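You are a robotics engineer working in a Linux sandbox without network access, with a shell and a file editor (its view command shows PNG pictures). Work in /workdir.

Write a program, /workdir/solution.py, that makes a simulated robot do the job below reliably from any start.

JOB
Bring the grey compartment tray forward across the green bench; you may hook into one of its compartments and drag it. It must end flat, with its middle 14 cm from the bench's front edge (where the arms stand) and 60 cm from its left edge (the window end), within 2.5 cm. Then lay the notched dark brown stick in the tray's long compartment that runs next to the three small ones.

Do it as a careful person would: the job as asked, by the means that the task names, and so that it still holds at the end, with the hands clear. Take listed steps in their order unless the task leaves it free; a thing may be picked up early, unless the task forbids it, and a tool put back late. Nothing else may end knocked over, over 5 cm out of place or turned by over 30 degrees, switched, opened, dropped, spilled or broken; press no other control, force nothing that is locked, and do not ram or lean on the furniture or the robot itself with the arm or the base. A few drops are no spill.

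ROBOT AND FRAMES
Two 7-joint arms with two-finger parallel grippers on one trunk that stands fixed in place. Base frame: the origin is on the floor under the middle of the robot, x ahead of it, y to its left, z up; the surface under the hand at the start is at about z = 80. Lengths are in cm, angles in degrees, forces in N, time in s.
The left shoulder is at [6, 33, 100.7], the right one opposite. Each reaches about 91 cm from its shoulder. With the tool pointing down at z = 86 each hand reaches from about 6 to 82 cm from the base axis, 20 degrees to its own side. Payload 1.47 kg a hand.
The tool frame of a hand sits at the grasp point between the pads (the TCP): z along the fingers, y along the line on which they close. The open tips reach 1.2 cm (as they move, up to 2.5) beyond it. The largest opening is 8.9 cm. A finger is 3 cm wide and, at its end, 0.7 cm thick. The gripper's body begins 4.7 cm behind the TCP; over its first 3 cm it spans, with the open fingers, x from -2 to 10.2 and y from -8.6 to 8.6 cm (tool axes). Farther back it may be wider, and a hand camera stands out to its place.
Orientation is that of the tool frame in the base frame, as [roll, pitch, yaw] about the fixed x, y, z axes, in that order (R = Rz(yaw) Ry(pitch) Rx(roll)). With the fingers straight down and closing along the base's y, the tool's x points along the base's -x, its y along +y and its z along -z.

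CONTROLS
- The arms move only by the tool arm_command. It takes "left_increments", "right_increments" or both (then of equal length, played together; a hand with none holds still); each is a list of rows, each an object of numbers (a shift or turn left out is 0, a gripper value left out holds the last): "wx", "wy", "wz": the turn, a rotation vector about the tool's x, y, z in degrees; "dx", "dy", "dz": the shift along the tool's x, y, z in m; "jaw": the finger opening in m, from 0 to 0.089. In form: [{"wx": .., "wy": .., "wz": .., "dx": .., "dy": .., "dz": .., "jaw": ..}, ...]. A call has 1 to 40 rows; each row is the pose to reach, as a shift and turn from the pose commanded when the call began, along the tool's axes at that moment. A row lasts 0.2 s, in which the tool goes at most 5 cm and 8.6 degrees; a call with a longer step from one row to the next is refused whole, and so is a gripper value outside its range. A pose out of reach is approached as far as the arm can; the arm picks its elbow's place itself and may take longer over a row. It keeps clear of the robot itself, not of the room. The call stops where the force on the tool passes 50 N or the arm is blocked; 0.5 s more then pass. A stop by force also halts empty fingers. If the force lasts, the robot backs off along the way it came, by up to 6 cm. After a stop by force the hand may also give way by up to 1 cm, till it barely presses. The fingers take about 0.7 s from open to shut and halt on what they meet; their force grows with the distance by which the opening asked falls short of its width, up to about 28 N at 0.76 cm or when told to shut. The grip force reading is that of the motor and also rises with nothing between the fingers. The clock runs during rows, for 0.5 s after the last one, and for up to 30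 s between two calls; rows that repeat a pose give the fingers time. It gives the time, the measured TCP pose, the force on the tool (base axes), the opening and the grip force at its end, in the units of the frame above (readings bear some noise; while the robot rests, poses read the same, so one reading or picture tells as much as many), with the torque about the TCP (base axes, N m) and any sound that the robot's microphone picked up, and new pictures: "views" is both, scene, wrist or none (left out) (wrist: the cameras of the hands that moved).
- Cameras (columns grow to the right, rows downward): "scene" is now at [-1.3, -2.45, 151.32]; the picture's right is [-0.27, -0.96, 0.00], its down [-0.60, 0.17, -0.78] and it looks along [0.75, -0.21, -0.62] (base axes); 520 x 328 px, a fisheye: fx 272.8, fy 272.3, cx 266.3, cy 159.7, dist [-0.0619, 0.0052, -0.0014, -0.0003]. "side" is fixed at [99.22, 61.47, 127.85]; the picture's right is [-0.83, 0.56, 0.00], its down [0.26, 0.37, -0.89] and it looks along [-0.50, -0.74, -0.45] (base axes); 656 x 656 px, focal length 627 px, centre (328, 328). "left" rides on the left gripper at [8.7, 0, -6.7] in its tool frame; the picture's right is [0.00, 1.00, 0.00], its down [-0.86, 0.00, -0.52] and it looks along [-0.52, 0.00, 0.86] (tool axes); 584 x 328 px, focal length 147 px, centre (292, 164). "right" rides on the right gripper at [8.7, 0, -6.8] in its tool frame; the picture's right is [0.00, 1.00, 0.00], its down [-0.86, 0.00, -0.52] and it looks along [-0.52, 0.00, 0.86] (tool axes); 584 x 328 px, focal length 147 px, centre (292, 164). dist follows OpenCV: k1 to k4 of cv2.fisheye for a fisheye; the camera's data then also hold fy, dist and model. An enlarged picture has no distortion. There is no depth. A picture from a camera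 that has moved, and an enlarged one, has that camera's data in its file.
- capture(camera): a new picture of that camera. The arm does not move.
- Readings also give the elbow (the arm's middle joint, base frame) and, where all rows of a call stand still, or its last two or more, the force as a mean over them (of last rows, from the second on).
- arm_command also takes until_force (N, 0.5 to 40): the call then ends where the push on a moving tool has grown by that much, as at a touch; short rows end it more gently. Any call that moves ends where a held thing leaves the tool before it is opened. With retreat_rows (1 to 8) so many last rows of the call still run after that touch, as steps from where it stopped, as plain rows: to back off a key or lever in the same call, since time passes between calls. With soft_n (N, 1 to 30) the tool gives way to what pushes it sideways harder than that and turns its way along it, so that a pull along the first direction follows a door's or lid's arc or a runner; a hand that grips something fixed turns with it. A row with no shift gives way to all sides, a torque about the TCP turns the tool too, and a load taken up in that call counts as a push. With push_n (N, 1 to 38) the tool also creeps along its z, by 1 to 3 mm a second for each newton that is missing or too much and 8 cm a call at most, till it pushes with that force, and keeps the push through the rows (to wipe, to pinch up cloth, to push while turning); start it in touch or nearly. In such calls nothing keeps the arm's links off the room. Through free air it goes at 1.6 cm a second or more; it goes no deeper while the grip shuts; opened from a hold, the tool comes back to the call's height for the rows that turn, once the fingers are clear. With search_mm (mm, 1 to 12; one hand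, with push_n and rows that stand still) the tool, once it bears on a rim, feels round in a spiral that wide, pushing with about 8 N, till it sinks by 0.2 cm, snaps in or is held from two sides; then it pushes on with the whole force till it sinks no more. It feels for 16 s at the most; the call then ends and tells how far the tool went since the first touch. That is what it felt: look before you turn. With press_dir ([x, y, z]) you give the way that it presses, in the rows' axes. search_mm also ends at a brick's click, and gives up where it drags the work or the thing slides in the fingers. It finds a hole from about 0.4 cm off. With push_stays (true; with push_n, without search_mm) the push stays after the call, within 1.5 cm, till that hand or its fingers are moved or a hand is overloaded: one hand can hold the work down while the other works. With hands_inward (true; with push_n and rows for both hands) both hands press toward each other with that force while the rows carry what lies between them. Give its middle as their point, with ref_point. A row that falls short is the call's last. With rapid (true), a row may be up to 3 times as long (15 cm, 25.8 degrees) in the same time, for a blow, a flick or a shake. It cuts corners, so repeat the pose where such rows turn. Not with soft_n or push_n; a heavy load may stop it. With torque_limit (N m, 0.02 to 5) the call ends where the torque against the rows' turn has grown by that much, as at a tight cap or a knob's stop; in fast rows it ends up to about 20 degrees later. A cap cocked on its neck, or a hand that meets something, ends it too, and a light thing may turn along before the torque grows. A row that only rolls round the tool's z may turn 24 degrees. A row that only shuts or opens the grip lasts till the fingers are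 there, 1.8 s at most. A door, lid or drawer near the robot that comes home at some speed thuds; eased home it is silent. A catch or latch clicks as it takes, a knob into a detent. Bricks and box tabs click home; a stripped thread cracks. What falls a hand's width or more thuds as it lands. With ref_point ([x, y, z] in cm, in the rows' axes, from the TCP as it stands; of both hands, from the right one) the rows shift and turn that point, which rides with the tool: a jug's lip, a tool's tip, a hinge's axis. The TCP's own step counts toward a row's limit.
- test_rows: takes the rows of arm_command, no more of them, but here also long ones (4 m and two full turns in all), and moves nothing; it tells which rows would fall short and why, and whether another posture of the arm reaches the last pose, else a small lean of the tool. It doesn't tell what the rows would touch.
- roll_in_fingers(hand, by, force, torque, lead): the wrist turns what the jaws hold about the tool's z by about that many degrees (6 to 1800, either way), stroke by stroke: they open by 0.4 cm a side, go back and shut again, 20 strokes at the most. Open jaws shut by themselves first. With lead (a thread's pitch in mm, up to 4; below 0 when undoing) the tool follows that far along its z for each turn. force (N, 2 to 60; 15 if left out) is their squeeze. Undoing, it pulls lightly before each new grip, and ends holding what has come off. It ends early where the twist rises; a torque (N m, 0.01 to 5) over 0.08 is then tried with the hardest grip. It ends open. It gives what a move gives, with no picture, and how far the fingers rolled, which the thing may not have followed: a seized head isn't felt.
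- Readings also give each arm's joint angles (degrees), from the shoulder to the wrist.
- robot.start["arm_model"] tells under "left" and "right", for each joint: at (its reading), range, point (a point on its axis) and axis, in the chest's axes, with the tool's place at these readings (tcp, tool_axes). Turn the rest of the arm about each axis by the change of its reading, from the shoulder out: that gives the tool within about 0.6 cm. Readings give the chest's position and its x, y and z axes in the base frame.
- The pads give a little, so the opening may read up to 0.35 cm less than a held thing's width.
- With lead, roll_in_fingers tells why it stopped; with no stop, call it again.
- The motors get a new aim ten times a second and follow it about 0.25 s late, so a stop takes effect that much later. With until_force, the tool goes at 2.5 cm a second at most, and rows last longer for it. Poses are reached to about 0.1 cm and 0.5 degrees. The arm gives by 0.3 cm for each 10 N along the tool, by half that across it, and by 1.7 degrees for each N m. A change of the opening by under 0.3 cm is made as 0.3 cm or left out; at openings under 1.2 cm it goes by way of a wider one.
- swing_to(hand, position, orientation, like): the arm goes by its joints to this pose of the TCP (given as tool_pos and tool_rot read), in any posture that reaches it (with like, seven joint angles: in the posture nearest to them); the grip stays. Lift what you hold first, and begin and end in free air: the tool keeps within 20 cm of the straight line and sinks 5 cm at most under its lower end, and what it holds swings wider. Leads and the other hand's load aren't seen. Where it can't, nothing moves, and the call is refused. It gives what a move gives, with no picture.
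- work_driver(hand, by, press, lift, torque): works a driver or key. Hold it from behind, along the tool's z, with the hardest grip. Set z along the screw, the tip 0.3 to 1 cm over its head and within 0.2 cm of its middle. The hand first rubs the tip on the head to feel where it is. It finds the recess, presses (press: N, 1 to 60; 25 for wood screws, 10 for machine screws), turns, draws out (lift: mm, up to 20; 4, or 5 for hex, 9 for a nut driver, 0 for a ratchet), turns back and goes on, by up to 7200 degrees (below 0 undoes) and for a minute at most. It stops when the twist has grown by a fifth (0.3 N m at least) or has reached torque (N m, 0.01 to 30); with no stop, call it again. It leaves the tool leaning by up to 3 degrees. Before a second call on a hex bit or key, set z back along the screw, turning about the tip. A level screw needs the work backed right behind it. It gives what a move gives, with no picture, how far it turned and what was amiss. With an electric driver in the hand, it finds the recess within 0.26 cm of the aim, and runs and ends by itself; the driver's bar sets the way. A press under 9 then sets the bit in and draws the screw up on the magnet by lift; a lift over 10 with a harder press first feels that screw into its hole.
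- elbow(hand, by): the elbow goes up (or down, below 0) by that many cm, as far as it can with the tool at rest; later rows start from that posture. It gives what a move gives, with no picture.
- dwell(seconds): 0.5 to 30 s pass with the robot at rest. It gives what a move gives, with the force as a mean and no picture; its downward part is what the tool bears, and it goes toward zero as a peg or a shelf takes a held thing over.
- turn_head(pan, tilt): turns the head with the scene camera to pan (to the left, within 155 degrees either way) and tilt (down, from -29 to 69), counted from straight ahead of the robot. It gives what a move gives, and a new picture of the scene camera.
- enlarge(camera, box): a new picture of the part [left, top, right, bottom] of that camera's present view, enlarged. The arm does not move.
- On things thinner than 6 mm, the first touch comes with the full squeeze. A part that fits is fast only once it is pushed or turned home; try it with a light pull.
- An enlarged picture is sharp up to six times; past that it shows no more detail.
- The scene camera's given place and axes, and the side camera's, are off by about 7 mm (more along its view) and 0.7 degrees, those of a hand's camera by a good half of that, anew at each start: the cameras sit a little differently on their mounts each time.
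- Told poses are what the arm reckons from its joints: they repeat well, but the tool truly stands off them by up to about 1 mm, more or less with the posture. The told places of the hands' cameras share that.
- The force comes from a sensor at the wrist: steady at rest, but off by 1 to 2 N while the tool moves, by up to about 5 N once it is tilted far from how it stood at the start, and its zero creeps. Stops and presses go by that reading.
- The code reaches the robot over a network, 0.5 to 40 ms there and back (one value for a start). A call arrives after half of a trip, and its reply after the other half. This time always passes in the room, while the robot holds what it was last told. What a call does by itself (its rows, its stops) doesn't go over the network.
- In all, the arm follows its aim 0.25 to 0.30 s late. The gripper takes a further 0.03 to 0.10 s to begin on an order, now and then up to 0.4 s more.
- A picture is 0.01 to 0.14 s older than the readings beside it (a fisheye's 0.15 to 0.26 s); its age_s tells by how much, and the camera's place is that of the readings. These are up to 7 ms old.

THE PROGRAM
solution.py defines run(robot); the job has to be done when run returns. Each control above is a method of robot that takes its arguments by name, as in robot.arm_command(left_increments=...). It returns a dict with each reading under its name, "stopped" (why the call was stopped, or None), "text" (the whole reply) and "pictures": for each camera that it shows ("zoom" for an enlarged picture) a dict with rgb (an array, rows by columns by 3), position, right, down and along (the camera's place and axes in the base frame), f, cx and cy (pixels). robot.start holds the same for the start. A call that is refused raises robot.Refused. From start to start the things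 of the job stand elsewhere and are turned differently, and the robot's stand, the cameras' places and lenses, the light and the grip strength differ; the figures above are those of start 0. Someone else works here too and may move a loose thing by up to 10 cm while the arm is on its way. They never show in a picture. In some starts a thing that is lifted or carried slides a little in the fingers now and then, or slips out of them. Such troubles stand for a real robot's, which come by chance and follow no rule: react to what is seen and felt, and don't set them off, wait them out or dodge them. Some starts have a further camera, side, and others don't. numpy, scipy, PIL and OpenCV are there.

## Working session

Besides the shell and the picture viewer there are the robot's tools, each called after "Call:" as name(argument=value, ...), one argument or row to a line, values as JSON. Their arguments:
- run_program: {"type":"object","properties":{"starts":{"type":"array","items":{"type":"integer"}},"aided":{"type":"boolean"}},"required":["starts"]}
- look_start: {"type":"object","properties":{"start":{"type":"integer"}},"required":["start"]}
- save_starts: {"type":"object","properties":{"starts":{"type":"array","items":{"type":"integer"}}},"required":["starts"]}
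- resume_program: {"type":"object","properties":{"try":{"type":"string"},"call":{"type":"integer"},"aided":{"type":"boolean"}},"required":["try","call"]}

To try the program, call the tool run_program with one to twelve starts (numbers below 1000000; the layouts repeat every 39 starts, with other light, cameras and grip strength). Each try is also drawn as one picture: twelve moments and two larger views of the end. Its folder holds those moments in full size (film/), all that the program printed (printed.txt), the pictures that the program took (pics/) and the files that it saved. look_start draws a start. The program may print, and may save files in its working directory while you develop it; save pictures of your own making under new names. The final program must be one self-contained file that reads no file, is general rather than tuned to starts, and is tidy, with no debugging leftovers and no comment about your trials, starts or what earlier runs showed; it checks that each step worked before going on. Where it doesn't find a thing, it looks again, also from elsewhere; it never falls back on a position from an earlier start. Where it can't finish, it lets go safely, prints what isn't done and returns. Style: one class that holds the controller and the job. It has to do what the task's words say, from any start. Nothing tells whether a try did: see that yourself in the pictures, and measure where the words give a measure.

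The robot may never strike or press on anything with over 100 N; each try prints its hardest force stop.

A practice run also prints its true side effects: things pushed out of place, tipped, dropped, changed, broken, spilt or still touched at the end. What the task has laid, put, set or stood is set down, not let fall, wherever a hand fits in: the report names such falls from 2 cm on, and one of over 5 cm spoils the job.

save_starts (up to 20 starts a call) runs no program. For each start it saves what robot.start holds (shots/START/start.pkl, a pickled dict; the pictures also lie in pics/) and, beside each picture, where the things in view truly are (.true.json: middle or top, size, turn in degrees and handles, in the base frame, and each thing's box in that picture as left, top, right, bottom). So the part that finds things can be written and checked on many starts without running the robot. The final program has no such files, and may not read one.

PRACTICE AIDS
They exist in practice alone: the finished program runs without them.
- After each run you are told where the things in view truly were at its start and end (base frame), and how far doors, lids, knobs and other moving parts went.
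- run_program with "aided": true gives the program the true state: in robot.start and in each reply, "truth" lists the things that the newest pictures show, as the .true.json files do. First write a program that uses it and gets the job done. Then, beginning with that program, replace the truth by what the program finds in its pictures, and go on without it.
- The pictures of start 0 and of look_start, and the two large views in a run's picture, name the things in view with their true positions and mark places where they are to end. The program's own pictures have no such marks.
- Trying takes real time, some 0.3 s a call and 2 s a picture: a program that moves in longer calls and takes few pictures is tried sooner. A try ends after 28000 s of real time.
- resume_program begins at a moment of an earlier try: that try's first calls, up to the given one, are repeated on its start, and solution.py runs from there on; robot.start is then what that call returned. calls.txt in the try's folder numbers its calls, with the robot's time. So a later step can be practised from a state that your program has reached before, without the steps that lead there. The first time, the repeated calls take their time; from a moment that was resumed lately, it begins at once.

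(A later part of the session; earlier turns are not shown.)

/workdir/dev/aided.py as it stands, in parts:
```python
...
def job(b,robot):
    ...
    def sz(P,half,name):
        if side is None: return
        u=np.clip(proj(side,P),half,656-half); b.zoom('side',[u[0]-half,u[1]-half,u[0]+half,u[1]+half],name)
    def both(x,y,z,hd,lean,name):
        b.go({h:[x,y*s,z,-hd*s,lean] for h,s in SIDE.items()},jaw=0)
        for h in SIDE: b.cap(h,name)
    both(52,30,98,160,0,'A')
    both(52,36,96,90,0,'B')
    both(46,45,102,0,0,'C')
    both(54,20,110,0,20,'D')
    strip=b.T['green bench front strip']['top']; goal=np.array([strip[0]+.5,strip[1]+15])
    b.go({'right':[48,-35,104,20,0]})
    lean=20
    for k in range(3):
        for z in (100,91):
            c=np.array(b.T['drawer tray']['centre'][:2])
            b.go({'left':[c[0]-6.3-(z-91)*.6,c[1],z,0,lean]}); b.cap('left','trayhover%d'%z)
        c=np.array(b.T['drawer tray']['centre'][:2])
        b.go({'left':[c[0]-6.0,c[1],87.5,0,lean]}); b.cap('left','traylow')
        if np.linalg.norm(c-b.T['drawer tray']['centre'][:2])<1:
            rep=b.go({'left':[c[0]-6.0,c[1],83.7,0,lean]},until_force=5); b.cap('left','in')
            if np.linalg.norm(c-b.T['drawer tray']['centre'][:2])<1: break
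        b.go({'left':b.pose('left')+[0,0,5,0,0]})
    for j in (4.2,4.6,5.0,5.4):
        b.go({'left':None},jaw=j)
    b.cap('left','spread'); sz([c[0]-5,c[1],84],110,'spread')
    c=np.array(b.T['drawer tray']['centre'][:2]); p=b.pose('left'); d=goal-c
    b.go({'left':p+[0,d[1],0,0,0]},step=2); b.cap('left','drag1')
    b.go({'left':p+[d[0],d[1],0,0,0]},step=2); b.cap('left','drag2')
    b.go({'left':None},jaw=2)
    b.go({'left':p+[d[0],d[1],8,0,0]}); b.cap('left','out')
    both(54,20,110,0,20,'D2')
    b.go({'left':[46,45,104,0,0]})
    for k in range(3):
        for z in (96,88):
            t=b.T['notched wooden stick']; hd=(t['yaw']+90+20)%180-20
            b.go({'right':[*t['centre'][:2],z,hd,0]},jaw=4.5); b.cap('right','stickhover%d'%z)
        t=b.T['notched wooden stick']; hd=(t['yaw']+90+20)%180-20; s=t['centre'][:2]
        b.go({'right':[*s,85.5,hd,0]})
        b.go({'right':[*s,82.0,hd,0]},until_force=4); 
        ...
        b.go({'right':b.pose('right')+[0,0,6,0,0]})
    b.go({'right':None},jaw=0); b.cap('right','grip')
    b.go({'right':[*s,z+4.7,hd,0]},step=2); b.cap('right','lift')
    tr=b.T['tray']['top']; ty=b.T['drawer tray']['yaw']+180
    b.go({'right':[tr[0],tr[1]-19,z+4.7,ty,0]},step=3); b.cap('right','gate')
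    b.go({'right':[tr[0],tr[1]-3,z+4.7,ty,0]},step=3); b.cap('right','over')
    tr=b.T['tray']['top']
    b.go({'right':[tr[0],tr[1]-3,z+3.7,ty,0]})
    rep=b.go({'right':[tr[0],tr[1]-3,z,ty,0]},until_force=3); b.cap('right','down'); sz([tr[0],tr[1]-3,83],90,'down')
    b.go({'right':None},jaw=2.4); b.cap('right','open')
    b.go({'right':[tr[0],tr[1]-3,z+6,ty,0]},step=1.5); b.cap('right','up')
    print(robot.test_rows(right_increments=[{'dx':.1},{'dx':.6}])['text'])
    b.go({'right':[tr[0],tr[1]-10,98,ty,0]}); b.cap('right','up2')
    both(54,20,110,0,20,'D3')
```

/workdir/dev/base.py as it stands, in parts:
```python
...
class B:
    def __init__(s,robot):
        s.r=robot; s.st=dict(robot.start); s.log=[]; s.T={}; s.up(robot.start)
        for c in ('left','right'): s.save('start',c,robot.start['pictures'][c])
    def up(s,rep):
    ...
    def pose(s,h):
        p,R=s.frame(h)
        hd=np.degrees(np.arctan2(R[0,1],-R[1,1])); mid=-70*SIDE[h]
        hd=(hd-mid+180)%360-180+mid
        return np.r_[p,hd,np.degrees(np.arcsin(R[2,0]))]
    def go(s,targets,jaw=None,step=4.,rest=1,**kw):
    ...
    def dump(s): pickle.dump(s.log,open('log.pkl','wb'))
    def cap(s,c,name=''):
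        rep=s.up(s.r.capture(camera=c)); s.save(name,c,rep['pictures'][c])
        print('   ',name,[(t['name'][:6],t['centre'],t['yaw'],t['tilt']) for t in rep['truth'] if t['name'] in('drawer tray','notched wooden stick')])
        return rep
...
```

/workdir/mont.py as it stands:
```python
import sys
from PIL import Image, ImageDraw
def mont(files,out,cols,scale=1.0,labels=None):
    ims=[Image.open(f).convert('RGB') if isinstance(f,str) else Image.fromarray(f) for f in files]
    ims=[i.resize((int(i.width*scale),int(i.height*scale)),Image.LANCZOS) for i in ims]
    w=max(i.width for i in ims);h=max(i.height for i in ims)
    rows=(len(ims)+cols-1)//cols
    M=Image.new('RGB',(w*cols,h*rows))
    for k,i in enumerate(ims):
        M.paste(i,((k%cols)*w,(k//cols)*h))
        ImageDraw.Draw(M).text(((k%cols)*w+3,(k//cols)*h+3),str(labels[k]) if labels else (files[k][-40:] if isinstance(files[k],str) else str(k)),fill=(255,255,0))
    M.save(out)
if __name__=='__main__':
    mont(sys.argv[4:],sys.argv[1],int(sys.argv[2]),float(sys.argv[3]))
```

```bash
cd /workdir; sed -n '17,52p' runs/004_start0/printed.txt | cut -c1-190; cat > dev/show.py <<'E'
import sys,pickle
sys.path.insert(0,'/workdir')
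from mont import mont
L=pickle.load(open(sys.argv[1]+'/log.pkl','rb'))
names=sys.argv[4:]
S=[e for e in L if e['name'] in names or e['name']+':'+e['cam'] in names]
mont([e['pic']['rgb'] for e in S],sys.argv[2],int(sys.argv[3]),1,[e['name']+':'+e['cam'] for e in S])
E
python3 dev/show.py runs/004_start0 pics/a.png 3 A:left B:left C D trayhover100 trayhover91 traylow spread:left drag2 D2:left stickhover96 stickhover88 around gate over down:right up up2
```

```text
r [ 48. -35. 104.  20.   0.] None -> [ 48.01 -35.01 103.93  20.1    0.1 ] F [-0.1, 0.6, -0.3] gap 0.0 22.5 [ 38 -14 -37 117  -9  75 -15] None 13.2
l [ 69.    5.8 100.    0.   20. ] None -> [ 68.96   5.82 100.02   0.03  19.9 ] F [-0.8, 0.3, 0.3] gap 0.0 23.0 [ 41  30 -21  79   3  54  23] None 15.4
    trayhover100 [('drawer', [80.7, 5.8, 81.7], -90.0, 0), ('notche', [61.5, -20.8, 80.9], -113.0, 0)]
l [74.4  5.8 91.   0.  20. ] None -> [74.45  5.74 91.   -0.03 20.2 ] F [-0.9, 0.3, 0.4] gap 0.0 22.8 [ 37  46 -20  69   8  49  20] None 16.9
    trayhover91 [('drawer', [80.7, 5.8, 81.7], -90.0, 0), ('notche', [61.5, -20.8, 80.9], -113.0, 0)]
l [74.7  5.8 87.5  0.  20. ] None -> [74.61  5.77 87.56 -0.   20.  ] F [-0.8, 0.3, 0.2] gap 0.0 22.3 [ 36  48 -20  71   9  45  20] None 18.1
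    traylow [('drawer', [80.7, 5.8, 81.7], -90.0, 0), ('notche', [61.5, -20.8, 80.9], -113.0, 0)]
l [74.7  5.8 83.7  0.  20. ] None -> [74.73  5.88 83.69  0.   20.  ] F [-1.0, 0.5, 0.3] gap 0.0 22.5 [ 36  51 -19  72   9  41  20] None 20.4
    in [('drawer', [80.7, 5.8, 81.7], -90.0, 0), ('notche', [61.5, -20.8, 80.9], -113.0, 0)]
l [74.7  5.9 83.7  0.  20. ] 4.2 -> [74.73  5.88 83.71  0.   20.  ] F [-0.8, 0.3, 0.2] gap 4.24 0.1 [ 36  51 -19  72   9  41  20] None 21.7
l [74.7  5.9 83.7  0.  20. ] 4.6 -> [74.73  5.89 83.7   0.   20.  ] F [-1.0, 0.5, 0.3] gap 4.64 0.1 [ 36  51 -19  72   9  41  20] None 22.6
l [74.7  5.9 83.7  0.  20. ] 5.0 -> [74.72  5.88 83.7   0.   20.  ] F [-1.2, 0.2, 0.3] gap 4.96 0.1 [ 36  51 -19  72   9  41  20] None 23.6
l [74.7  5.9 83.7  0.  20. ] 5.4 -> [74.73  5.89 83.67  0.   20.  ] F [-0.8, 0.1, -0.6] gap 5.28 0.2 [ 36  51 -19  72   9  41  20] None 24.7
    spread [('drawer', [80.7, 5.9, 81.8], -90.0, 0), ('notche', [61.5, -20.8, 80.9], -113.0, 0)]
l [74.7 15.  83.7  0.  20. ] None -> [74.73 14.87 83.76 -0.1  20.  ] F [-1.5, -2.3, 1.7] gap 5.4 0.0 [ 29  44 -17  84  10  34  11] None 26.7
    drag1 [('drawer', [80.3, 13.7, 81.8], -100.0, 0), ('notche', [61.5, -20.8, 80.9], -113.0, 0)]
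l [45.  15.  83.7  0.  20. ] None -> [45.04 15.07 83.58 -0.06 20.2 ] F [-0.6, -0.2, 0.4] gap 5.28 0.1 [ 61  -2 -37 150 -36  17  57] None 30.6
    drag2 [('drawer', [52.8, 15.0, 81.8], -90.0, 0), ('notche', [61.5, -20.8, 80.9], -113.0, 0)]
l [45.  15.1 83.6 -0.1 20.2] 2 -> [45.15 15.06 83.58 -0.06 20.1 ] F [-1.0, 0.2, 0.4] gap 2.03 0.0 [ 61  -2 -37 150 -35  17  56] None 32.2
l [45.  15.  91.7  0.  20. ] None -> [44.99 15.06 91.66 -0.03 20.  ] F [-0.9, 0.3, 0.0] gap 2.03 0.1 [ 65 -18 -37 146 -35  35  54] None 33.7
    out [('drawer', [52.8, 15.0, 81.8], -90.0, 0), ('notche', [61.5, -20.8, 80.9], -113.0, 0)]
l [ 54.  20. 110.   0.  20.] 0 -> [ 54.01  20.03 109.95  -0.03  20.  ] F [-1.1, 0.4, 0.1] gap 0.0 22.8 [ 68 -17 -44 113 -22  62  31] None 35.9
r [ 54. -20. 110.   0.  20.] 0 -> [ 53.95 -19.93 109.97   0.03  20.1 ] F [0.7, 0.3, -0.4] gap 0.0 22.4 [ 40 -12 -20 114 -13  59  24] None 35.9
    D2 [('drawer', [52.8, 15.0, 81.8], -90.0, 0), ('notche', [61.5, -20.8, 80.9], -113.0, 0)]
    D2 [('drawer', [52.8, 15.0, 81.8], -90.0, 0), ('notche', [61.5, -20.8, 80.9], -113.0, 0)]
l [ 46.  45. 104.   0.   0.] None -> [ 45.9   45.07 104.05   0.2   -0.2 ] F [-0.5, -0.1, 0.0] gap 0.0 22.9 [ 59 -30 -61 116 -27  81   6] None 38.2
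r [ 61.5 -20.8  96.  157.    0. ] 4.5 -> [ 61.52 -20.86  96.05 157.2   -0.2 ] F [0.9, -0.2, 0.3] gap 4.52 0.1 [  32   21  -23   93    8   68 -150] None 43.6
    stickhover96 [('drawer', [52.8, 15.0, 81.8], -90.0, 0), ('notche', [61.5, -20.8, 80.9], -113.0, 0)]
r [ 61.5 -20.8  88.  157.    0. ] 4.5 -> [ 61.5  -20.81  87.94 156.7    0.  ] F [0.2, 0.6, 0.1] gap 4.52 0.1 [  33   26  -24  100   12   57 -152] None 45.1
    stickhover88 [('drawer', [52.8, 15.0, 81.8], -90.0, 0), ('notche', [61.5, -20.8, 80.9], -113.0, 0)]
r [ 61.5 -20.8  85.5 157.    0. ] None -> [ 61.5  -20.78  85.56 157.1    0.  ] F [0.3, 0.2, -0.5] gap 4.52 0.0 [  32   27  -22  102   13   53 -153] None 46.3
r [ 61.5 -20.8  82.  157.    0. ] None -> [ 61.49 -20.77  82.39 157.1    0.  ] F [0.6, 0.2, 0.5] gap 4.52 0.1 [  33   30  -23  103   15   50 -155] stopped in row 3 (right hand): the force on
r [ 61.5 -20.8  82.7 157.    0. ] None -> [ 61.49 -20.79  82.71 157.1    0.  ] F [0.2, 0.3, -0.1] gap 4.52 0.0 [  33   30  -23  103   15   50 -155] None 49.6
    around [('drawer', [52.8, 15.0, 81.8], -90.0, 0), ('notche', [61.5, -20.8, 80.9], -113.0, 0)]
r [ 61.5 -20.8  82.7 157.1   0. ] 0 -> [ 61.49 -20.79  82.7  157.1    0.  ] F [0.1, 0.1, 0.2] gap 1.99 28.0 [  33   30  -23  103   15   50 -155] None 50.7
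    grip [('drawer', [52.8, 15.0, 81.8], -90.0, 0), ('notche', [61.5, -20.8, 80.9], -113.0, 0)]
```

View /workdir/pics/a.png

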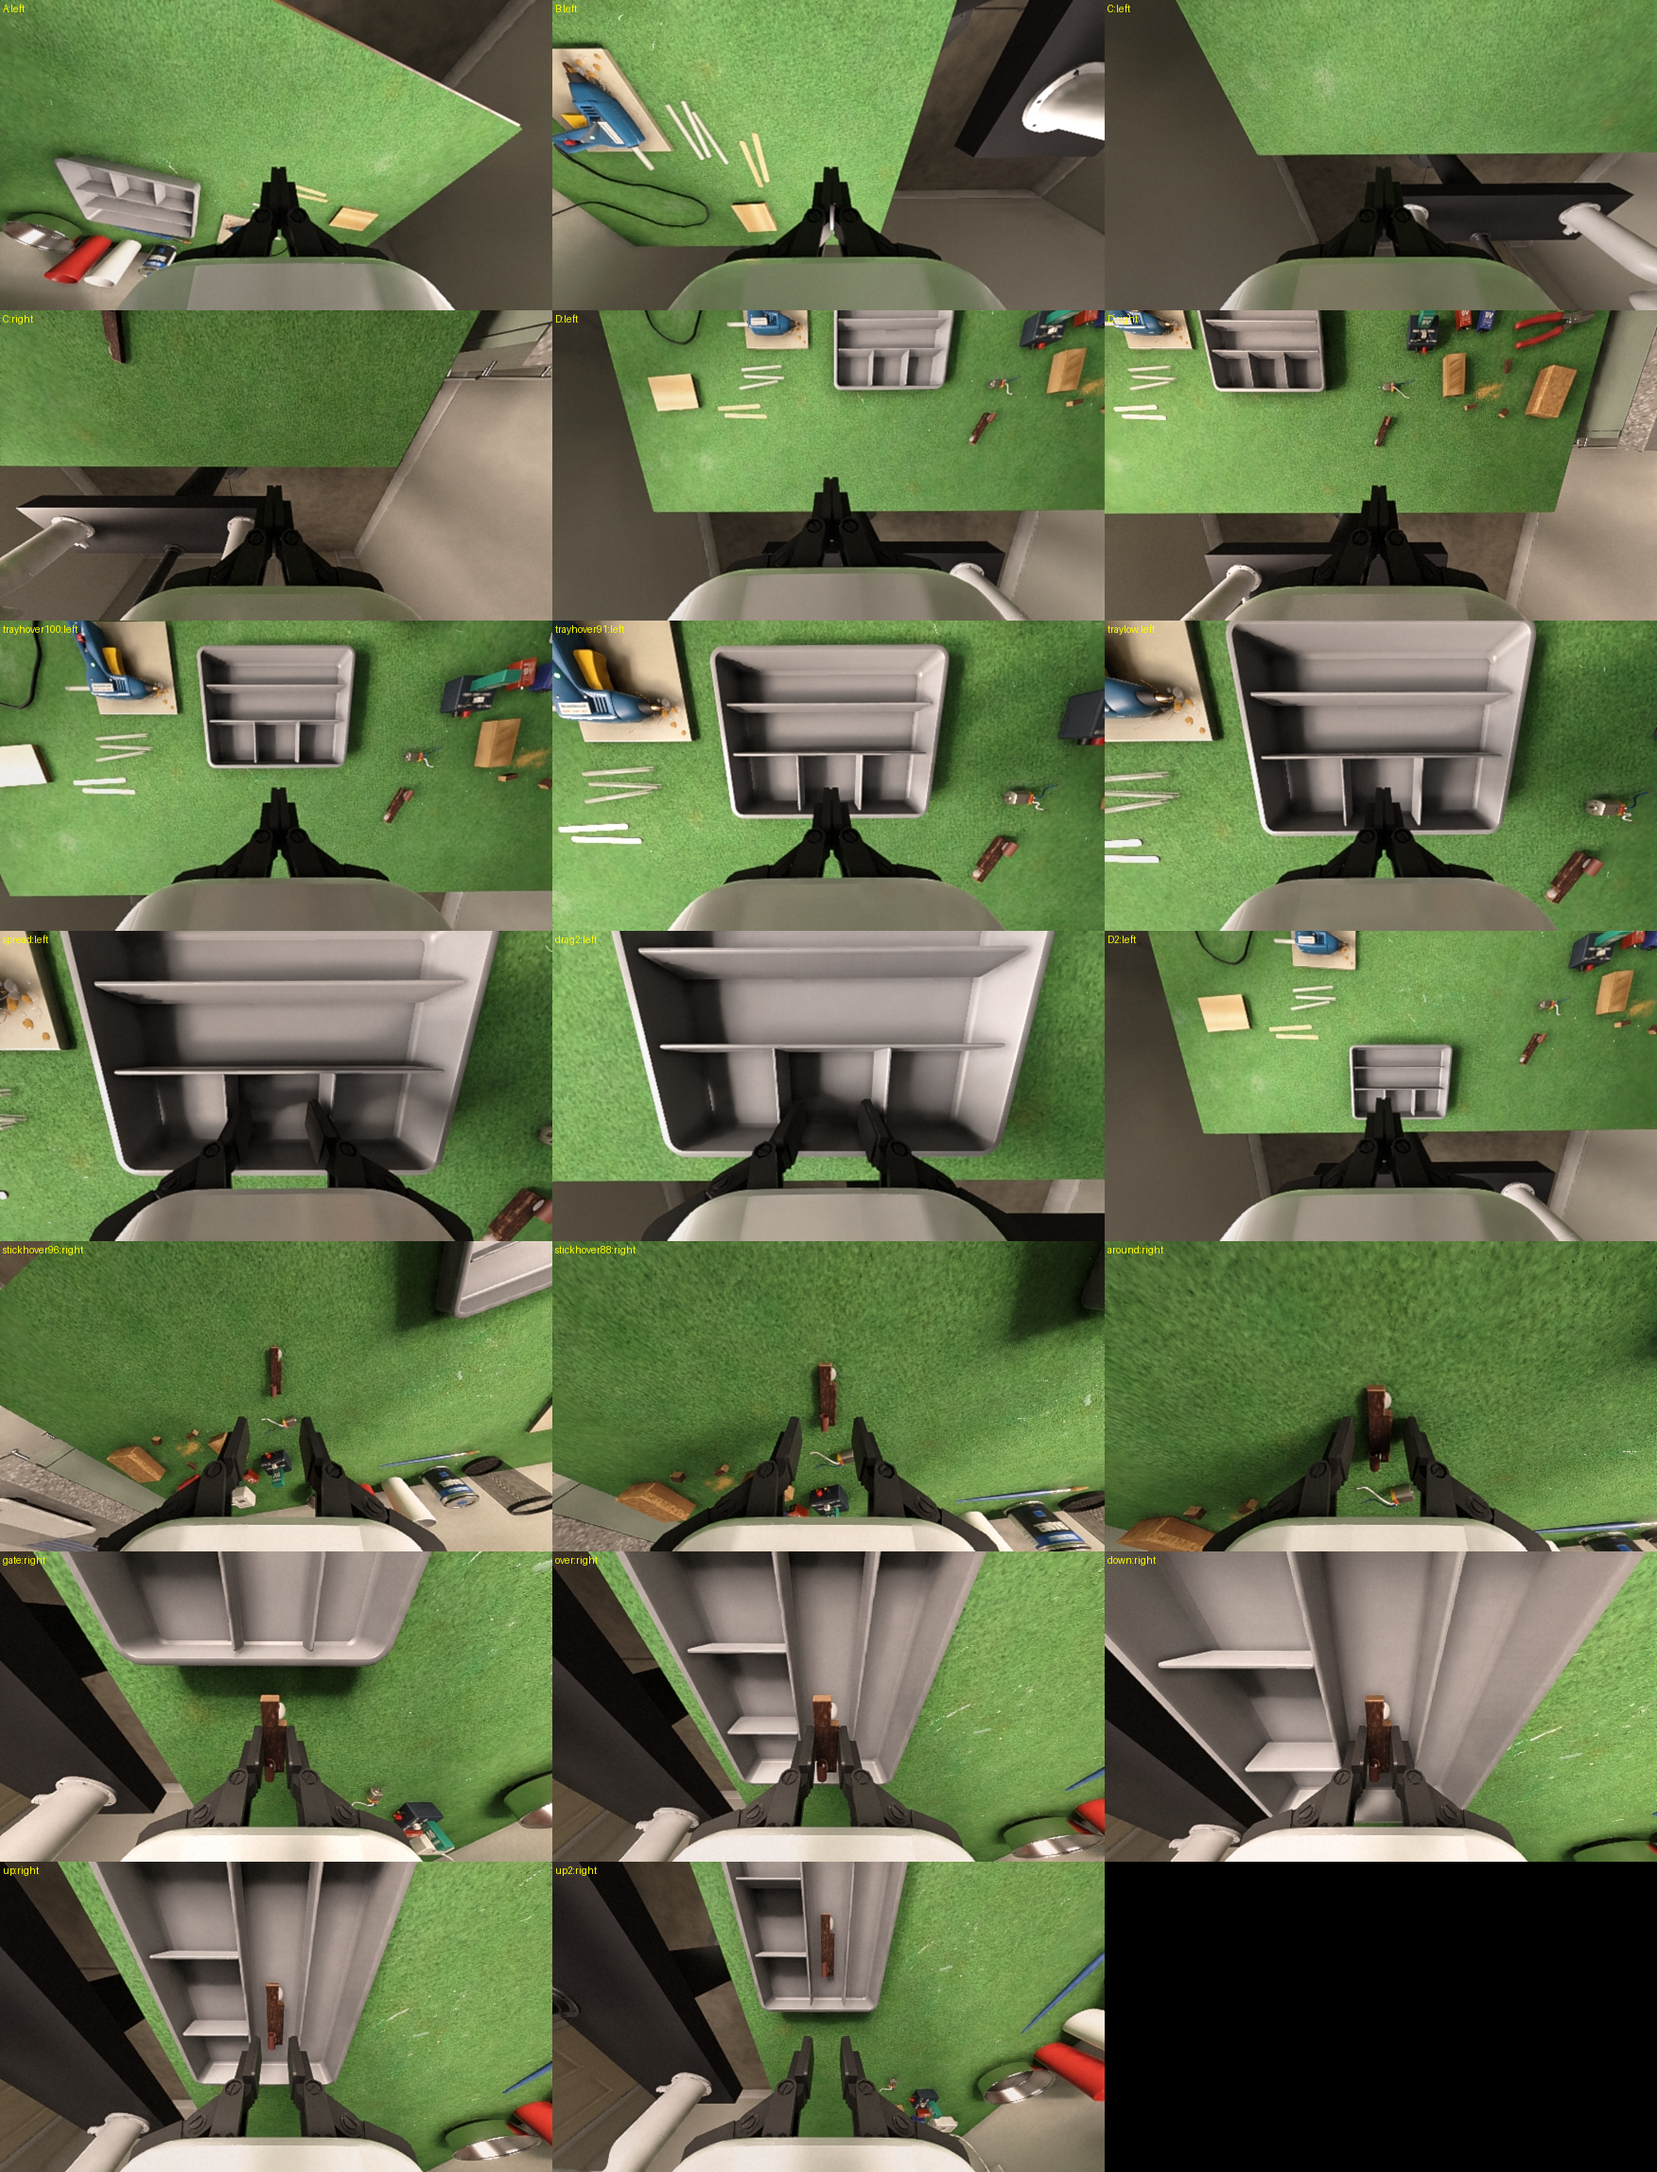

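```bash
cd /workdir; sed -n 14,24p runs/004_start0/calls.txt; cp runs/004_start0/log.pkl dev/log4.pkl; sed -i "s/for c in ('left','right'): s.save('start',c,robot.start\['pictures'\]\[c\])/for c in ('left','right'):\n            if c in robot.start['pictures']: s.save('start',c,robot.start['pictures'][c])/" dev/base.py; cat dev/base.py > solution.py; cat >> solution.py <<'E'
def run(robot):
    b=B(robot)
    def tell(n):
        rep=b.cap('left',n)
    p=b.pose('left'); p[3:]=0,20
    for j in (5.0,5.4,5.8,6.2,7.0):
        b.go({'left':None},jaw=j,rest=3)
    tell('spread')
    b.go({'left':p+[-3,0,0,0,0]},step=2); tell('a')
    b.go({'left':p+[-3,8,0,0,0]},step=2); tell('a')
    b.go({'left':p+[-20,0,0,0,0]},step=2); tell('a')
    b.go({'left':p+[-20,-8,0,0,0]},step=2); tell('a')
    b.go({'left':p+[-20,-8,0,10,0]},step=2); tell('a')
    b.go({'left':p+[-15,0,0,0,0]},step=2); tell('a')
    b.go({'left':None},jaw=2); 
    b.go({'left':p+[-15,0,5,0,0]},step=2); tell('a')
    t=b.T['drawer tray']; c=t['centre']
    q=np.array([c[0]-6,c[1]+4.05,83.9,t['yaw']+90,20])
    b.go({'left':q+[0,0,5,0,0]},jaw=3)
    b.go({'left':q},until_force=5)
    b.go({'left':None},jaw=0); tell('pinch')
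    q[3]=0
    b.go({'left':q+[0,8,0,0,0]},step=2); tell('a')
    b.go({'left':q+[-14,8,0,0,0]},step=2); tell('a')
    b.go({'left':q+[-14,0,0,10,0]},step=2); tell('a')
    b.go({'left':q+[-8,4,0,0,0]},step=2); tell('a')
    b.go({'left':None},jaw=2); 
    b.go({'left':q+[-8,4,5,0,0]},step=2); tell('a')
    b.dump()
E
```

```text
14 15.4 s arm_command
15 15.4 s capture
16 16.9 s arm_command
17 16.9 s capture
18 18.1 s arm_command
19 18.1 s capture
20 20.4 s arm_command
21 20.4 s capture
22 21.7 s arm_command
23 22.6 s arm_command
24 23.6 s arm_command
```

Call:
resume_program(
  try="004_start0",
  call=21,
  aided=true,
)

```text
start 0: the program ran to its end; ended at 62 s after 36 calls; force stops 0; side effects: none; picture: runs/005_start0/film.png
truly, at the start (base frame, cm): drawer tray middle [80.7, 5.8, 81.7], turned -90.0 degrees; green bench front strip top [50.5, 0.0, 80.0], turned -90.0 degrees; notched wooden stick middle [61.5, -20.8, 80.9], turned -113.0 degrees; tray top [82.1, 5.8, 80.4], turned -90.0 degrees
truly, at the end (base frame, cm): drawer tray middle [59.5, 4.8, 81.8], turned -90.0 degrees; green bench front strip top [50.5, 0.0, 80.0], turned -90.0 degrees; notched wooden stick middle [61.5, -20.8, 80.9], turned -113.0 degrees; tray top [60.9, 4.8, 80.4], turned -90.0 degrees; wood offcut middle [68.0, -44.0, 80.5], turned -75.0 degrees; wood offcut middle [66.5, -53.0, 80.5], turned -35.0 degrees; sawn pine block middle [75.0, -38.5, 81.0], turned 5.0 degrees; wired motor middle [72.5, -22.3, 80.8], turned 90.0 degrees; hot glue stick middle [74.6, 36.5, 80.3], turned 177.0 degrees; hot glue stick middle [72.9, 38.1, 80.3], turned -171.0 degrees; lolly stick middle [65.3, 42.5, 80.1], turned -92.0 degrees; hot glue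 stick middle [76.7, 37.0, 80.3], turned 4.0 degrees; lolly stick middle [67.5, 44.0, 80.1], turned -87.0 degrees; battery box switch middle [82.6, -30.0, 83.0], slid to -0.0 (shut 0.0, open 0.8); wood offcut middle [77.5, -52.0, 80.4], turned 5.0 degrees; rechargeable block battery middle [85.0, -30.0, 83.8], turned -90.0 degrees
truly, parts that move: battery box switch slides from 0 (shut) to 8 (open) mm: -0 at the start, -0 to -0 on the way, -0 at the end; bottom left parts cabinet drawer slides from 0 (shut) to 125 (open) mm: 0 at the start, 0 to 0 on the way, 0 at the end; bottom second parts cabinet drawer slides from 0 (shut) to 125 (open) mm: 0 at the start, 0 to 0 on the way, 0 at the end
, ('notche', [61.5, -20.8, 80.9], -113.0, 0)]
l [59.7  5.9 83.7  0.  20. ] None -> [59.66  5.76 83.56 -0.03 19.7 ] F [-2.0, -1.2, 2.6] gap 7.16 0.4 [ 52  27 -25 114   2  25  30] None 41.6
    a [('drawer', [66.5, 3.3, 81.8], -100.0, 0), ('notche', [61.5, -20.8, 80.9], -113.0, 0)]
l [59.7  5.8 83.6 -0.  19.7] 2 -> [59.92  6.14 83.99  0.13 20.3 ] F [-0.2, 2.3, 6.8] gap 2.32 1.7 [ 52  26 -25 114   2  24  30] None 43.7
l [59.7  5.9 88.7  0.  20. ] None -> [59.56  5.62 88.22  0.07 19.7 ] F [-1.1, 0.4, 0.3] gap 2.03 0.1 [ 54  22 -26 112  -1  31  31] None 45.2
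    a [('drawer', [66.9, 0.9, 81.8], -100.0, 0), ('notche', [61.5, -20.8, 80.9], -113.0, 0)]
l [ 60.9   5.   88.9 -10.   20. ] 3 -> [ 60.88   4.88  88.86 -10.03  19.7 ] F [-1.1, 0.5, 0.2] gap 3.04 0.1 [ 48  23 -21 109   3  31  18] None 46.6
l [ 60.9   5.   83.9 -10.   20. ] None -> [ 60.91   4.92  83.95 -10.03  20.2 ] F [-1.1, 0.3, 0.2] gap 3.04 0.0 [ 47  28 -20 112   4  24  17] None 49.3
l [ 60.9   4.9  84.  -10.   20.2] 0 -> [60.89  4.89 83.97 -9.87 20.3 ] F [-1.2, 0.0, 0.6] gap 0.44 25.8 [ 47  27 -20 112   4  24  17] None 50.7
    pinch [('drawer', [66.6, -0.1, 81.8], -100.0, 0), ('notche', [61.5, -20.8, 80.9], -113.0, 0)]
l [60.9 13.  83.9  0.  20. ] None -> [61.01 13.05 84.06 -0.7  19.9 ] F [-2.2, -1.5, 4.5] gap 0.4 25.7 [ 46  23 -25 119   6  22  18] None 52.6
    a [('drawer', [67.5, 8.9, 81.8], -91.0, 0), ('notche', [61.5, -20.8, 80.9], -113.0, 0)]
l [46.9 13.  83.9  0.  20. ] None -> [47.01 12.98 83.88  0.63 20.2 ] F [1.6, 1.0, 4.5] gap 0.44 25.7 [ 68   2 -41 145 -27  17  52] None 55.1
    a [('drawer', [53.7, 9.1, 81.8], -89.0, 0), ('notche', [61.5, -20.8, 80.9], -113.0, 0)]
l [46.9  5.  83.9 10.  20. ] None -> [46.71  4.84 83.69  9.93 19.9 ] F [-1.6, 1.7, 1.3] gap 0.44 26.5 [ 76  12 -38 134 -18  25  65] None 57.2
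    a [('drawer', [54.0, 2.0, 81.8], -80.0, 0), ('notche', [61.5, -20.8, 80.9], -113.0, 0)]
l [52.9  9.  83.9  0.  20. ] None -> [52.93  8.87 83.86 -0.23 20.1 ] F [-1.0, 0.4, 0.2] gap 0.44 26.3 [ 61  15 -32 131  -7  19  37] None 59.0
    a [('drawer', [59.6, 4.8, 81.8], -90.0, 0), ('notche', [61.5, -20.8, 80.9], -113.0, 0)]
l [52.9  8.9 83.9 -0.2 20.1] 2 -> [52.93  8.87 83.86 -0.23 20.1 ] F [-1.2, 0.6, 0.4] gap 1.99 0.1 [ 61  15 -32 131  -7  19  37] None 60.2
l [52.9  9.  88.9  0.  20. ] None -> [52.88  9.06 88.92 -0.2  19.9 ] F [-1.1, 0.7, 0.3] gap 1.99 0.1 [ 62   8 -33 129 -11  27  39] None 61.7
    a [('drawer', [59.5, 4.8, 81.8], -90.0, 0), ('notche', [61.5, -20.8, 80.9], -113.0, 0)]
```

```bash
cd /workdir; head -18 runs/005_start0/printed.txt | cut -c1-150
```

```text
l [74.7  5.9 83.7  0.  20. ] 5.0 -> [74.73  5.87 83.73  0.   20.  ] F [-1.2, 0.3, 0.3] gap 4.96 0.0 [ 36  51 -19  72   9  41  20] None 22.1
l [74.7  5.9 83.7  0.  20. ] 5.4 -> [74.74  5.88 83.69  0.   20.  ] F [-0.7, 0.3, -0.6] gap 5.28 0.1 [ 36  51 -19  72   9  41  20] None 23.7
l [74.7  5.9 83.7  0.  20. ] 5.8 -> [74.72  5.87 83.78 -0.03 20.1 ] F [-0.9, 0.6, 2.3] gap 5.76 0.1 [ 36  51 -19  72   9  41  20] None 25.2
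l [74.7  5.9 83.8 -0.  20.1] 6.2 -> [74.72  5.88 83.72 -0.07 20.  ] F [-0.8, 0.4, 1.8] gap 6.16 0.2 [ 36  51 -19  72   9  41  20] None 26.8
l [74.7  5.9 83.7 -0.1 20. ] 7.0 -> [74.71  5.89 83.72  0.03 20.  ] F [-1.4, 0.6, 0.3] gap 7.05 0.0 [ 36  51 -19  72   9  40  20] None 28.3
    spread [('drawer', [80.4, 5.9, 81.8], -91.0, 0), ('notche', [61.5, -20.8, 80.9], -113.0, 0)]
l [71.7  5.9 83.7  0.  20. ] None -> [71.89  5.8  83.93 -0.1  20.3 ] F [1.0, 0.5, 3.8] gap 7.09 0.1 [ 39  45 -20  82   8  36  21] None 29.6
    a [('drawer', [78.7, 5.8, 81.8], -91.0, 0), ('notche', [61.5, -20.8, 80.9], -113.0, 0)]
l [71.7 13.9 83.7  0.  20. ] None -> [71.57 13.79 83.59  0.14 19.8 ] F [-1.2, -1.0, 2.6] gap 7.12 0.8 [ 33  39 -19  92   9  31  14] None 32.1
    a [('drawer', [77.8, 11.4, 81.8], -101.0, 0), ('notche', [61.5, -20.8, 80.9], -113.0, 0)]
l [54.7  5.9 83.7  0.  20. ] None -> [54.96  6.23 83.89 -0.1  20.  ] F [1.3, 1.5, 5.0] gap 7.09 0.0 [ 60  20 -30 124  -2  21  35] None 35.1
    a [('drawer', [62.8, 5.5, 81.8], -90.0, 0), ('notche', [61.5, -20.8, 80.9], -113.0, 0)]
l [54.7 -2.1 83.7  0.  20. ] None -> [54.69 -2.2  83.78  0.1  20.3 ] F [0.6, 1.3, 5.4] gap 7.16 0.1 [ 65  28 -28 112  -2  28  43] None 37.8
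    a [('drawer', [62.4, -2.6, 81.8], -87.0, 0), ('notche', [61.5, -20.8, 80.9], -113.0, 0)]
l [54.7 -2.1 83.7 10.  20. ] None -> [54.66 -2.23 83.65  9.83 19.6 ] F [-0.5, 1.0, 5.4] gap 7.2 1.7 [ 68  30 -31 110  -1  32  52] None 39.6
    a [('drawer', [62.2, -2.8, 81.8], -87.0, 0), ('notche', [61.5, -20.8, 80.9], -113.0, 0)]
l [59.7  5.9 83.7  0.  20. ] None -> [59.66  5.76 83.56 -0.03 19.7 ] F [-2.0, -1.2, 2.6] gap 7.16 0.4 [ 52  27 -25 114   2  25  30] None 41.6
    a [('drawer', [66.5, 3.3, 81.8], -100.0, 0), ('notche', [61.5, -20.8, 80.9], -113.0, 0)]
```

```bash
cd /workdir
python3 - <<'E'
s=open('/workdir/dev/aided.py').read()
old=s[s.index("    for k in range(3):\n        for z in (100,91)"):s.index("    both(54,20,110,0,20,'D2')")]
new='''    for k in range(3):
        for z in (100,91):
            c=np.array(b.T['drawer tray']['centre'][:2])
            b.go({'left':[c[0]-5.5-(z-91)*.6,c[1]+4.05,z,0,lean]},jaw=3.5); b.cap('left','trayhover%d'%z)
        c=np.array(b.T['drawer tray']['centre'][:2])
        b.go({'left':[c[0]-5.5,c[1]+4.05,87.5,0,lean]}); b.cap('left','traylow')
        if np.linalg.norm(c-b.T['drawer tray']['centre'][:2])<.7:
            rep=b.go({'left':[c[0]-5.5,c[1]+4.05,83.9,0,lean]},until_force=5); b.cap('left','in')
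            if np.linalg.norm(c-b.T['drawer tray']['centre'][:2])<.7: break
        b.go({'left':b.pose('left')+[0,0,5,0,0]})
    b.go({'left':None},jaw=0)
    b.cap('left','pinch')
    c=np.array(b.T['drawer tray']['centre'][:2]); p=b.pose('left'); d=goal-c
    b.go({'left':p+[min(0,max(d[0],goal[0]+22-c[0])),d[1],0.1,0,0]},step=2); b.cap('left','drag1')
    b.go({'left':p+[d[0],d[1],0.1,0,0]},step=2); b.cap('left','drag2')
    b.go({'left':None},jaw=2)
    b.go({'left':p+[d[0],d[1],8,0,0]}); b.cap('left','out')
'''
s=s.replace(old,new).replace("; sz([tr[0],tr[1]-3,83],90,'down')","").replace("    print(robot.test_rows(right_increments=[{'dx':.1},{'dx':.6}])['text'])\n","")
s=s.replace("    both(54,20,110,0,20,'D')\n","    both(58,20,110,0,28,'D')\n")
open('/workdir/dev/aided.py','w').write(s)
E
cat dev/base.py dev/aided.py > solution.py
```

```text
(no output)
```

Call:
run_program(
  starts=[1,2,3,6,9,13,16,18],
  aided=true,
)

```text
start 1: the program ran to its end; ended at 62 s after 62 calls; force stops 0; side effects: none; picture: runs/006_start1/film.png
truly, at the start (base frame, cm): drawer tray middle [69.1, 3.6, 81.7], turned -90.0 degrees; green bench front strip top [40.5, 0.0, 80.0], turned -90.0 degrees; notched wooden stick middle [52.9, -10.9, 80.9], turned 146.0 degrees; tray top [70.5, 3.6, 80.4], turned -90.0 degrees; wired motor middle [62.5, -22.3, 80.8], turned 90.0 degrees; white motor lead middle [61.4, -25.3, 80.9]; white motor lead end middle [60.2, -27.9, 80.1], turned 26.0 degrees; blue motor lead middle [63.3, -25.6, 80.9]; lolly stick middle [55.3, 42.5, 80.1], turned -92.0 degrees; hot glue stick middle [62.9, 38.1, 80.3], turned -171.0 degrees; hot glue stick middle [64.7, 36.5, 80.3], turned 177.0 degrees; sawn pine block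 middle [65.0, -38.5, 81.0], turned 5.0 degrees; wood offcut middle [58.0, -44.0, 80.5], turned -75.0 degrees; lolly stick middle [57.5, 44.0, 80.1], turned -87.0 degrees; rechargeable block battery middle [75.0, -30.0, 83.8], turned -90.0 degrees; hot glue stick middle [66.7, 37.0, 80.3], turned 4.0 degrees
truly, at the end (base frame, cm): drawer tray middle [41.1, 15.2, 81.8], turned -90.0 degrees; green bench front strip top [40.5, 0.0, 80.0], turned -90.0 degrees; notched wooden stick middle [42.4, 12.2, 81.3], turned 180.0 degrees; tray top [42.5, 15.2, 80.4], turned -90.0 degrees; white motor lead middle [61.4, -25.3, 80.9]; wired motor middle [62.5, -22.3, 80.8], turned 90.0 degrees; blue motor lead middle [63.3, -25.6, 80.9]; white motor lead end middle [60.2, -27.9, 80.1], turned 26.0 degrees; battery box switch middle [72.5, -30.0, 83.0], slid to -0.0 (shut 0.0, open 0.8); rechargeable block battery middle [75.0, -30.0, 83.8], turned -90.0 degrees; hot glue stick middle [64.7, 36.5, 80.3], turned 177.0 degrees; hot glue stick middle [62.9, 38.1, 80.3], turned -171.0 degrees; sawn pine block middle [65.0, -38.5, 81.0], turned 5.0 degrees; battery box middle [73.8, -30.0, 81.3], turned -90.0 degrees; hot glue stick middle [66.7, 37.0, 80.3], turned 4.0 degrees; lolly stick middle [55.3, 42.5, 80.1], turned -92.0 degrees
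truly, parts that move: red push-in terminal turns from 0 (shut) to 90 (open) degrees: 0 at the start, 0 to 0 on the way, 0 at the end; battery box switch slides from 0 (shut) to 8 (open) mm: -0 at the start, -0 to -0 on the way, -0 at the end; black push-in terminal turns from 0 (shut) to 90 (open) degrees: 0 at the start, 0 to 0 on the way, 0 at the end; glue gun trigger slides from 0 (shut) to 12 (open) mm: -0 at the start, -0 to -0 on the way, -0 at the end; glue gun switch slides from 0 (shut) to 8 (open) mm: 8 at the start, 8 to 8 on the way, 8 at the end
awer', [41.1, 15.2, 81.8], -90.0, 0), ('notche', [52.9, -10.8, 80.9], 146.0, 0)]
r [ 52.9 -10.9  87.4  56.    0. ] None -> [ 52.89 -10.98  87.42  56.    -0.1 ] F [0.2, 0.1, -0.3] gap 2.0 27.9 [ 46  16 -22 114   8  51 -36] None 46.4
    lift [('drawer', [41.1, 15.2, 81.8], -90.0, 0), ('notche', [52.9, -11.0, 85.6], 146.0, 0)]
r [42.5 -3.8 87.4 90.   0. ] None -> [42.51 -3.81 87.37 89.9   0.2 ] F [0.1, 0.2, -0.2] gap 2.0 27.7 [ 52   7 -14 126   2  48 -53] None 48.4
    gate [('drawer', [41.1, 15.2, 81.8], -90.0, 0), ('notche', [42.5, -3.8, 85.6], -180.0, 0)]
r [42.5 12.2 87.4 90.   0. ] None -> [42.43 12.21 87.44 90.4   0.1 ] F [0.2, 0.1, -0.1] gap 2.0 27.6 [ 60  26 -10  98   5  56 -43] None 50.5
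    over [('drawer', [41.1, 15.2, 81.8], -90.0, 0), ('notche', [42.4, 12.2, 85.7], -179.0, 0)]
r [42.5 12.2 86.4 90.   0. ] None -> [42.53 12.16 86.4  89.9   0.1 ] F [0.1, 0.0, -0.1] gap 2.0 27.7 [ 59  27 -10  98   5  55 -42] None 51.7
r [42.5 12.2 82.7 90.   0. ] None -> [42.48 12.2  83.09 89.9   0.1 ] F [0.4, 0.0, 0.3] gap 2.0 27.7 [ 59  30  -9  99   6  51 -43] stopped in row 3 (right hand): the force on the tool changed by as much as was asked; the commanded pose now lies on the row's line, as far along as the tool got 54.0
    down [('drawer', [41.2, 15.2, 81.8], -90.0, 0), ('notche', [42.5, 12.2, 81.3], 180.0, 0)]
r [42.5 12.2 83.1 89.9  0.1] 2.4 -> [42.48 12.2  83.09 89.9   0.1 ] F [0.2, 0.1, 0.0] gap 2.39 0.0 [ 59  30  -9  99   6  51 -43] None 55.2
    open [('drawer', [41.1, 15.2, 81.8], -90.0, 0), ('notche', [42.4, 12.2, 81.3], 180.0, 0)]
r [42.5 12.2 88.7 90.   0. ] None -> [42.49 12.25 88.72 89.9   0.1 ] F [0.1, 0.3, -0.2] gap 2.39 0.1 [ 59  26  -9  97   4  58 -42] None 57.0
    up [('drawer', [41.1, 15.2, 81.8], -90.0, 0), ('notche', [42.4, 12.2, 81.3], 180.0, 0)]
r [42.5  5.2 98.  90.   0. ] None -> [42.56  5.17 97.97 90.   -0.  ] F [0.2, 0.2, -0.2] gap 2.39 0.1 [ 56  11 -10 102   2  68 -45] None 58.6
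    up2 [('drawer', [41.1, 15.2, 81.8], -90.0, 0), ('notche', [42.4, 12.2, 81.3], 180.0, 0)]
l [ 54.  20. 110.   0.  20.] 0 -> [ 53.98  19.98 110.09   0.13  19.9 ] F [0.1, 0.3, 0.5] gap 0.0 22.5 [ 41 -12 -21 113 -13  60  25] None 62.2
r [ 54. -20. 110.   0.  20.] 0 -> [ 54.04 -19.96 110.05   0.2   20.  ] F [0.2, 0.0, -0.2] gap 0.0 23.0 [ 40 -12 -20 113 -12  60  24] None 62.2
    D3 [('drawer', [41.1, 15.2, 81.8], -90.0, 0), ('notche', [42.4, 12.2, 81.3], 180.0, 0)]
    D3 [('drawer', [41.1, 15.2, 81.8], -90.0, 0), ('notche', [42.4, 12.2, 81.3], 180.0, 0)]

start 2: the program ran to its end; ended at 73 s after 71 calls; force stops 0; side effects: none; picture: runs/006_start2/film.png
truly, at the start (base frame, cm): drawer tray middle [68.9, 7.9, 81.7], turned -90.0 degrees; green bench front strip top [40.5, 5.0, 80.0], turned -90.0 degrees; notched wooden stick middle [50.8, -17.0, 80.9], turned 178.0 degrees; tray top [70.3, 7.9, 80.4], turned -90.0 degrees; wired motor middle [62.5, -17.3, 80.8], turned 90.0 degrees; lolly stick middle [55.3, 47.5, 80.1], turned -92.0 degrees; hot glue stick middle [62.9, 43.1, 80.3], turned -171.0 degrees; hot glue stick middle [64.6, 41.5, 80.3], turned 177.0 degrees; lolly stick middle [57.5, 49.0, 80.1], turned -87.0 degrees; hot glue stick middle [66.7, 42.0, 80.3], turned 4.0 degrees; wood offcut middle [58.0, -39.0, 80.5], turned -75.0 degrees
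truly, at the end (base frame, cm): drawer tray middle [41.2, 20.0, 81.8], turned -90.0 degrees; green bench front strip top [40.5, 5.0, 80.0], turned -90.0 degrees; notched wooden stick middle [42.7, 17.0, 81.3], turned 180.0 degrees; tray top [42.6, 20.0, 80.4], turned -90.0 degrees; wired motor middle [62.5, -17.3, 80.8], turned 90.0 degrees; battery box switch middle [72.6, -25.0, 83.0], slid to -0.0 (shut 0.0, open 0.8); black push-in terminal middle [70.7, -24.1, 80.9], turned to 0.0 degrees (shut 0.0, open 90.0); sawn pine block middle [65.0, -33.5, 81.0], turned 5.0 degrees; rechargeable block battery middle [75.0, -25.0, 83.8], turned -90.0 degrees; battery box middle [73.9, -25.0, 81.3], turned -90.0 degrees; wood offcut middle [58.0, -39.0, 80.5], turned -75.0 degrees; hot glue stick middle [64.6, 41.5, 80.3], turned 177.0 degrees; hot glue stick middle [62.9, 43.1, 80.3], turned -171.0 degrees; hot glue stick middle [66.7, 42.0, 80.3], turned 4.0 degrees; rechargeable block battery middle [77.3, -34.5, 80.8], turned -78.0 degrees; lolly stick middle [55.3, 47.5, 80.1], turned -92.0 degrees
truly, parts that move: battery box switch slides from 0 (shut) to 8 (open) mm: -0 at the start, -0 to -0 on the way, -0 at the end; black push-in terminal turns from 0 (shut) to 90 (open) degrees: 0 at the start, 0 to 0 on the way, 0 at the end; red push-in terminal turns from 0 (shut) to 90 (open) degrees: 0 at the start, 0 to 0 on the way, 0 at the end; bottom right parts cabinet drawer slides from 0 (shut) to 125 (open) mm: 0 at the start, 0 to 0 on the way, 0 at the end; glue gun trigger slides from 0 (shut) to 12 (open) mm: -0 at the start, -0 to -0 on the way, -0 at the end; wired motor shaft turns from 0 (shut) to 360 (open) degrees: 0 at the start, 0 to 0 on the way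, 0 at the end
, [41.1, 20.0, 81.8], -90.0, 0), ('notche', [49.3, -24.0, 80.9], 178.0, 0)]
r [ 49.3 -24.   87.3  88.    0. ] None -> [ 49.24 -24.02  87.34  88.    -0.2 ] F [-0.2, 0.0, 0.3] gap 2.01 27.8 [ 41   2 -30 131   1  47 -77] None 56.3
    lift [('drawer', [41.1, 20.0, 81.8], -90.0, 0), ('notche', [49.3, -24.1, 85.5], 178.0, 1)]
r [42.5  1.  87.3 90.   0. ] None -> [42.51  1.03 87.45 90.1   0.2 ] F [0.2, -0.3, 0.4] gap 2.01 28.0 [ 55  12 -12 118   4  50 -50] None 59.1
    gate [('drawer', [41.1, 20.0, 81.8], -90.0, 0), ('notche', [42.5, 1.0, 85.6], -180.0, 1)]
r [42.5 17.  87.3 90.   0. ] None -> [42.42 17.02 87.28 90.1  -0.  ] F [-0.2, -0.3, 0.2] gap 2.01 27.9 [ 61  34 -10  86   6  60 -40] None 61.3
    over [('drawer', [41.1, 20.0, 81.8], -90.0, 0), ('notche', [42.5, 17.0, 85.2], -180.0, 2)]
r [42.5 17.  86.3 90.   0. ] None -> [42.57 16.98 86.38 90.1  -0.  ] F [0.1, -0.4, 0.1] gap 2.01 28.4 [ 61  35  -9  86   6  59 -40] None 62.5
r [42.5 17.  82.6 90.   0. ] None -> [42.52 17.02 83.46 90.1   0.2 ] F [0.2, -0.3, 0.3] gap 2.01 27.9 [ 62  37 -11  88   8  56 -41] stopped in row 2 (right hand): the force on the tool changed by as much as was asked; the commanded pose now lies on the row's line, as far along as the tool got 64.5
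    down [('drawer', [41.1, 20.0, 81.8], -90.0, 0), ('notche', [42.6, 17.0, 81.4], -180.0, 2)]
r [42.5 17.  83.5 90.1  0.2] 2.4 -> [42.52 17.02 83.45 89.6   0.1 ] F [0.3, -0.2, 0.2] gap 2.4 0.0 [ 62  37 -11  88   8  56 -41] None 65.5
    open [('drawer', [41.2, 20.0, 81.8], -90.0, 0), ('notche', [42.7, 17.0, 81.3], 180.0, 0)]
r [42.5 17.  88.6 90.   0. ] None -> [42.5  16.96 88.7  90.1  -0.  ] F [0.3, -0.7, 0.2] gap 2.4 0.1 [ 62  33 -11  85   7  62 -40] None 67.3
    up [('drawer', [41.2, 20.0, 81.8], -90.0, 0), ('notche', [42.7, 17.0, 81.3], 180.0, 0)]
r [42.5 10.  98.  90.   0. ] None -> [42.52 10.03 97.97 90.1   0.  ] F [0.3, 0.0, 0.1] gap 2.4 0.0 [ 60  18 -12  92   4  71 -43] None 68.8
    up2 [('drawer', [41.2, 20.0, 81.8], -90.0, 0), ('notche', [42.7, 17.0, 81.3], 180.0, 0)]
l [ 54.  20. 110.   0.  20.] 0 -> [ 53.97  20.01 110.     0.2   20.  ] F [-0.2, 0.7, 1.1] gap 0.0 22.9 [ 26 -12  -8 114  -9  59  22] None 72.6
r [ 54. -20. 110.   0.  20.] 0 -> [ 53.94 -19.96 110.11  -0.1   20.3 ] F [0.5, -0.5, 0.0] gap 0.0 21.8 [ 44 -13 -23 114 -14  60  25] None 72.6
    D3 [('drawer', [41.2, 20.0, 81.8], -90.0, 0), ('notche', [42.7, 17.0, 81.3], 180.0, 0)]
    D3 [('drawer', [41.2, 20.0, 81.8], -90.0, 0), ('notche', [42.7, 17.0, 81.3], 180.0, 0)]

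start 3: the program ran to its end; ended at 62 s after 62 calls; force stops 0; side effects: none; picture: runs/006_start3/film.png
truly, at the start (base frame, cm): drawer tray middle [74.2, 2.8, 81.7], turned -90.0 degrees; green bench front strip top [45.5, 5.0, 80.0], turned -90.0 degrees; notched wooden stick middle [49.3, 0.9, 80.9], turned 117.0 degrees; tray top [75.6, 2.8, 80.4], turned -90.0 degrees; wired motor middle [67.5, -17.3, 80.8], turned 90.0 degrees; black push-in terminal middle [75.7, -24.1, 80.9], turned to 0.0 degrees (shut 0.0, open 90.0); sawn pine block middle [70.0, -33.5, 81.0], turned 5.0 degrees; wood offcut middle [63.0, -39.0, 80.5], turned -75.0 degrees; battery box switch middle [77.5, -25.0, 83.0], slid to -0.0 (shut 0.0, open 0.8); rechargeable block battery middle [80.0, -25.0, 83.8], turned -90.0 degrees; battery box middle [78.8, -25.0, 81.3], turned -90.0 degrees; lolly stick middle [60.3, 47.5, 80.1], turned -92.0 degrees
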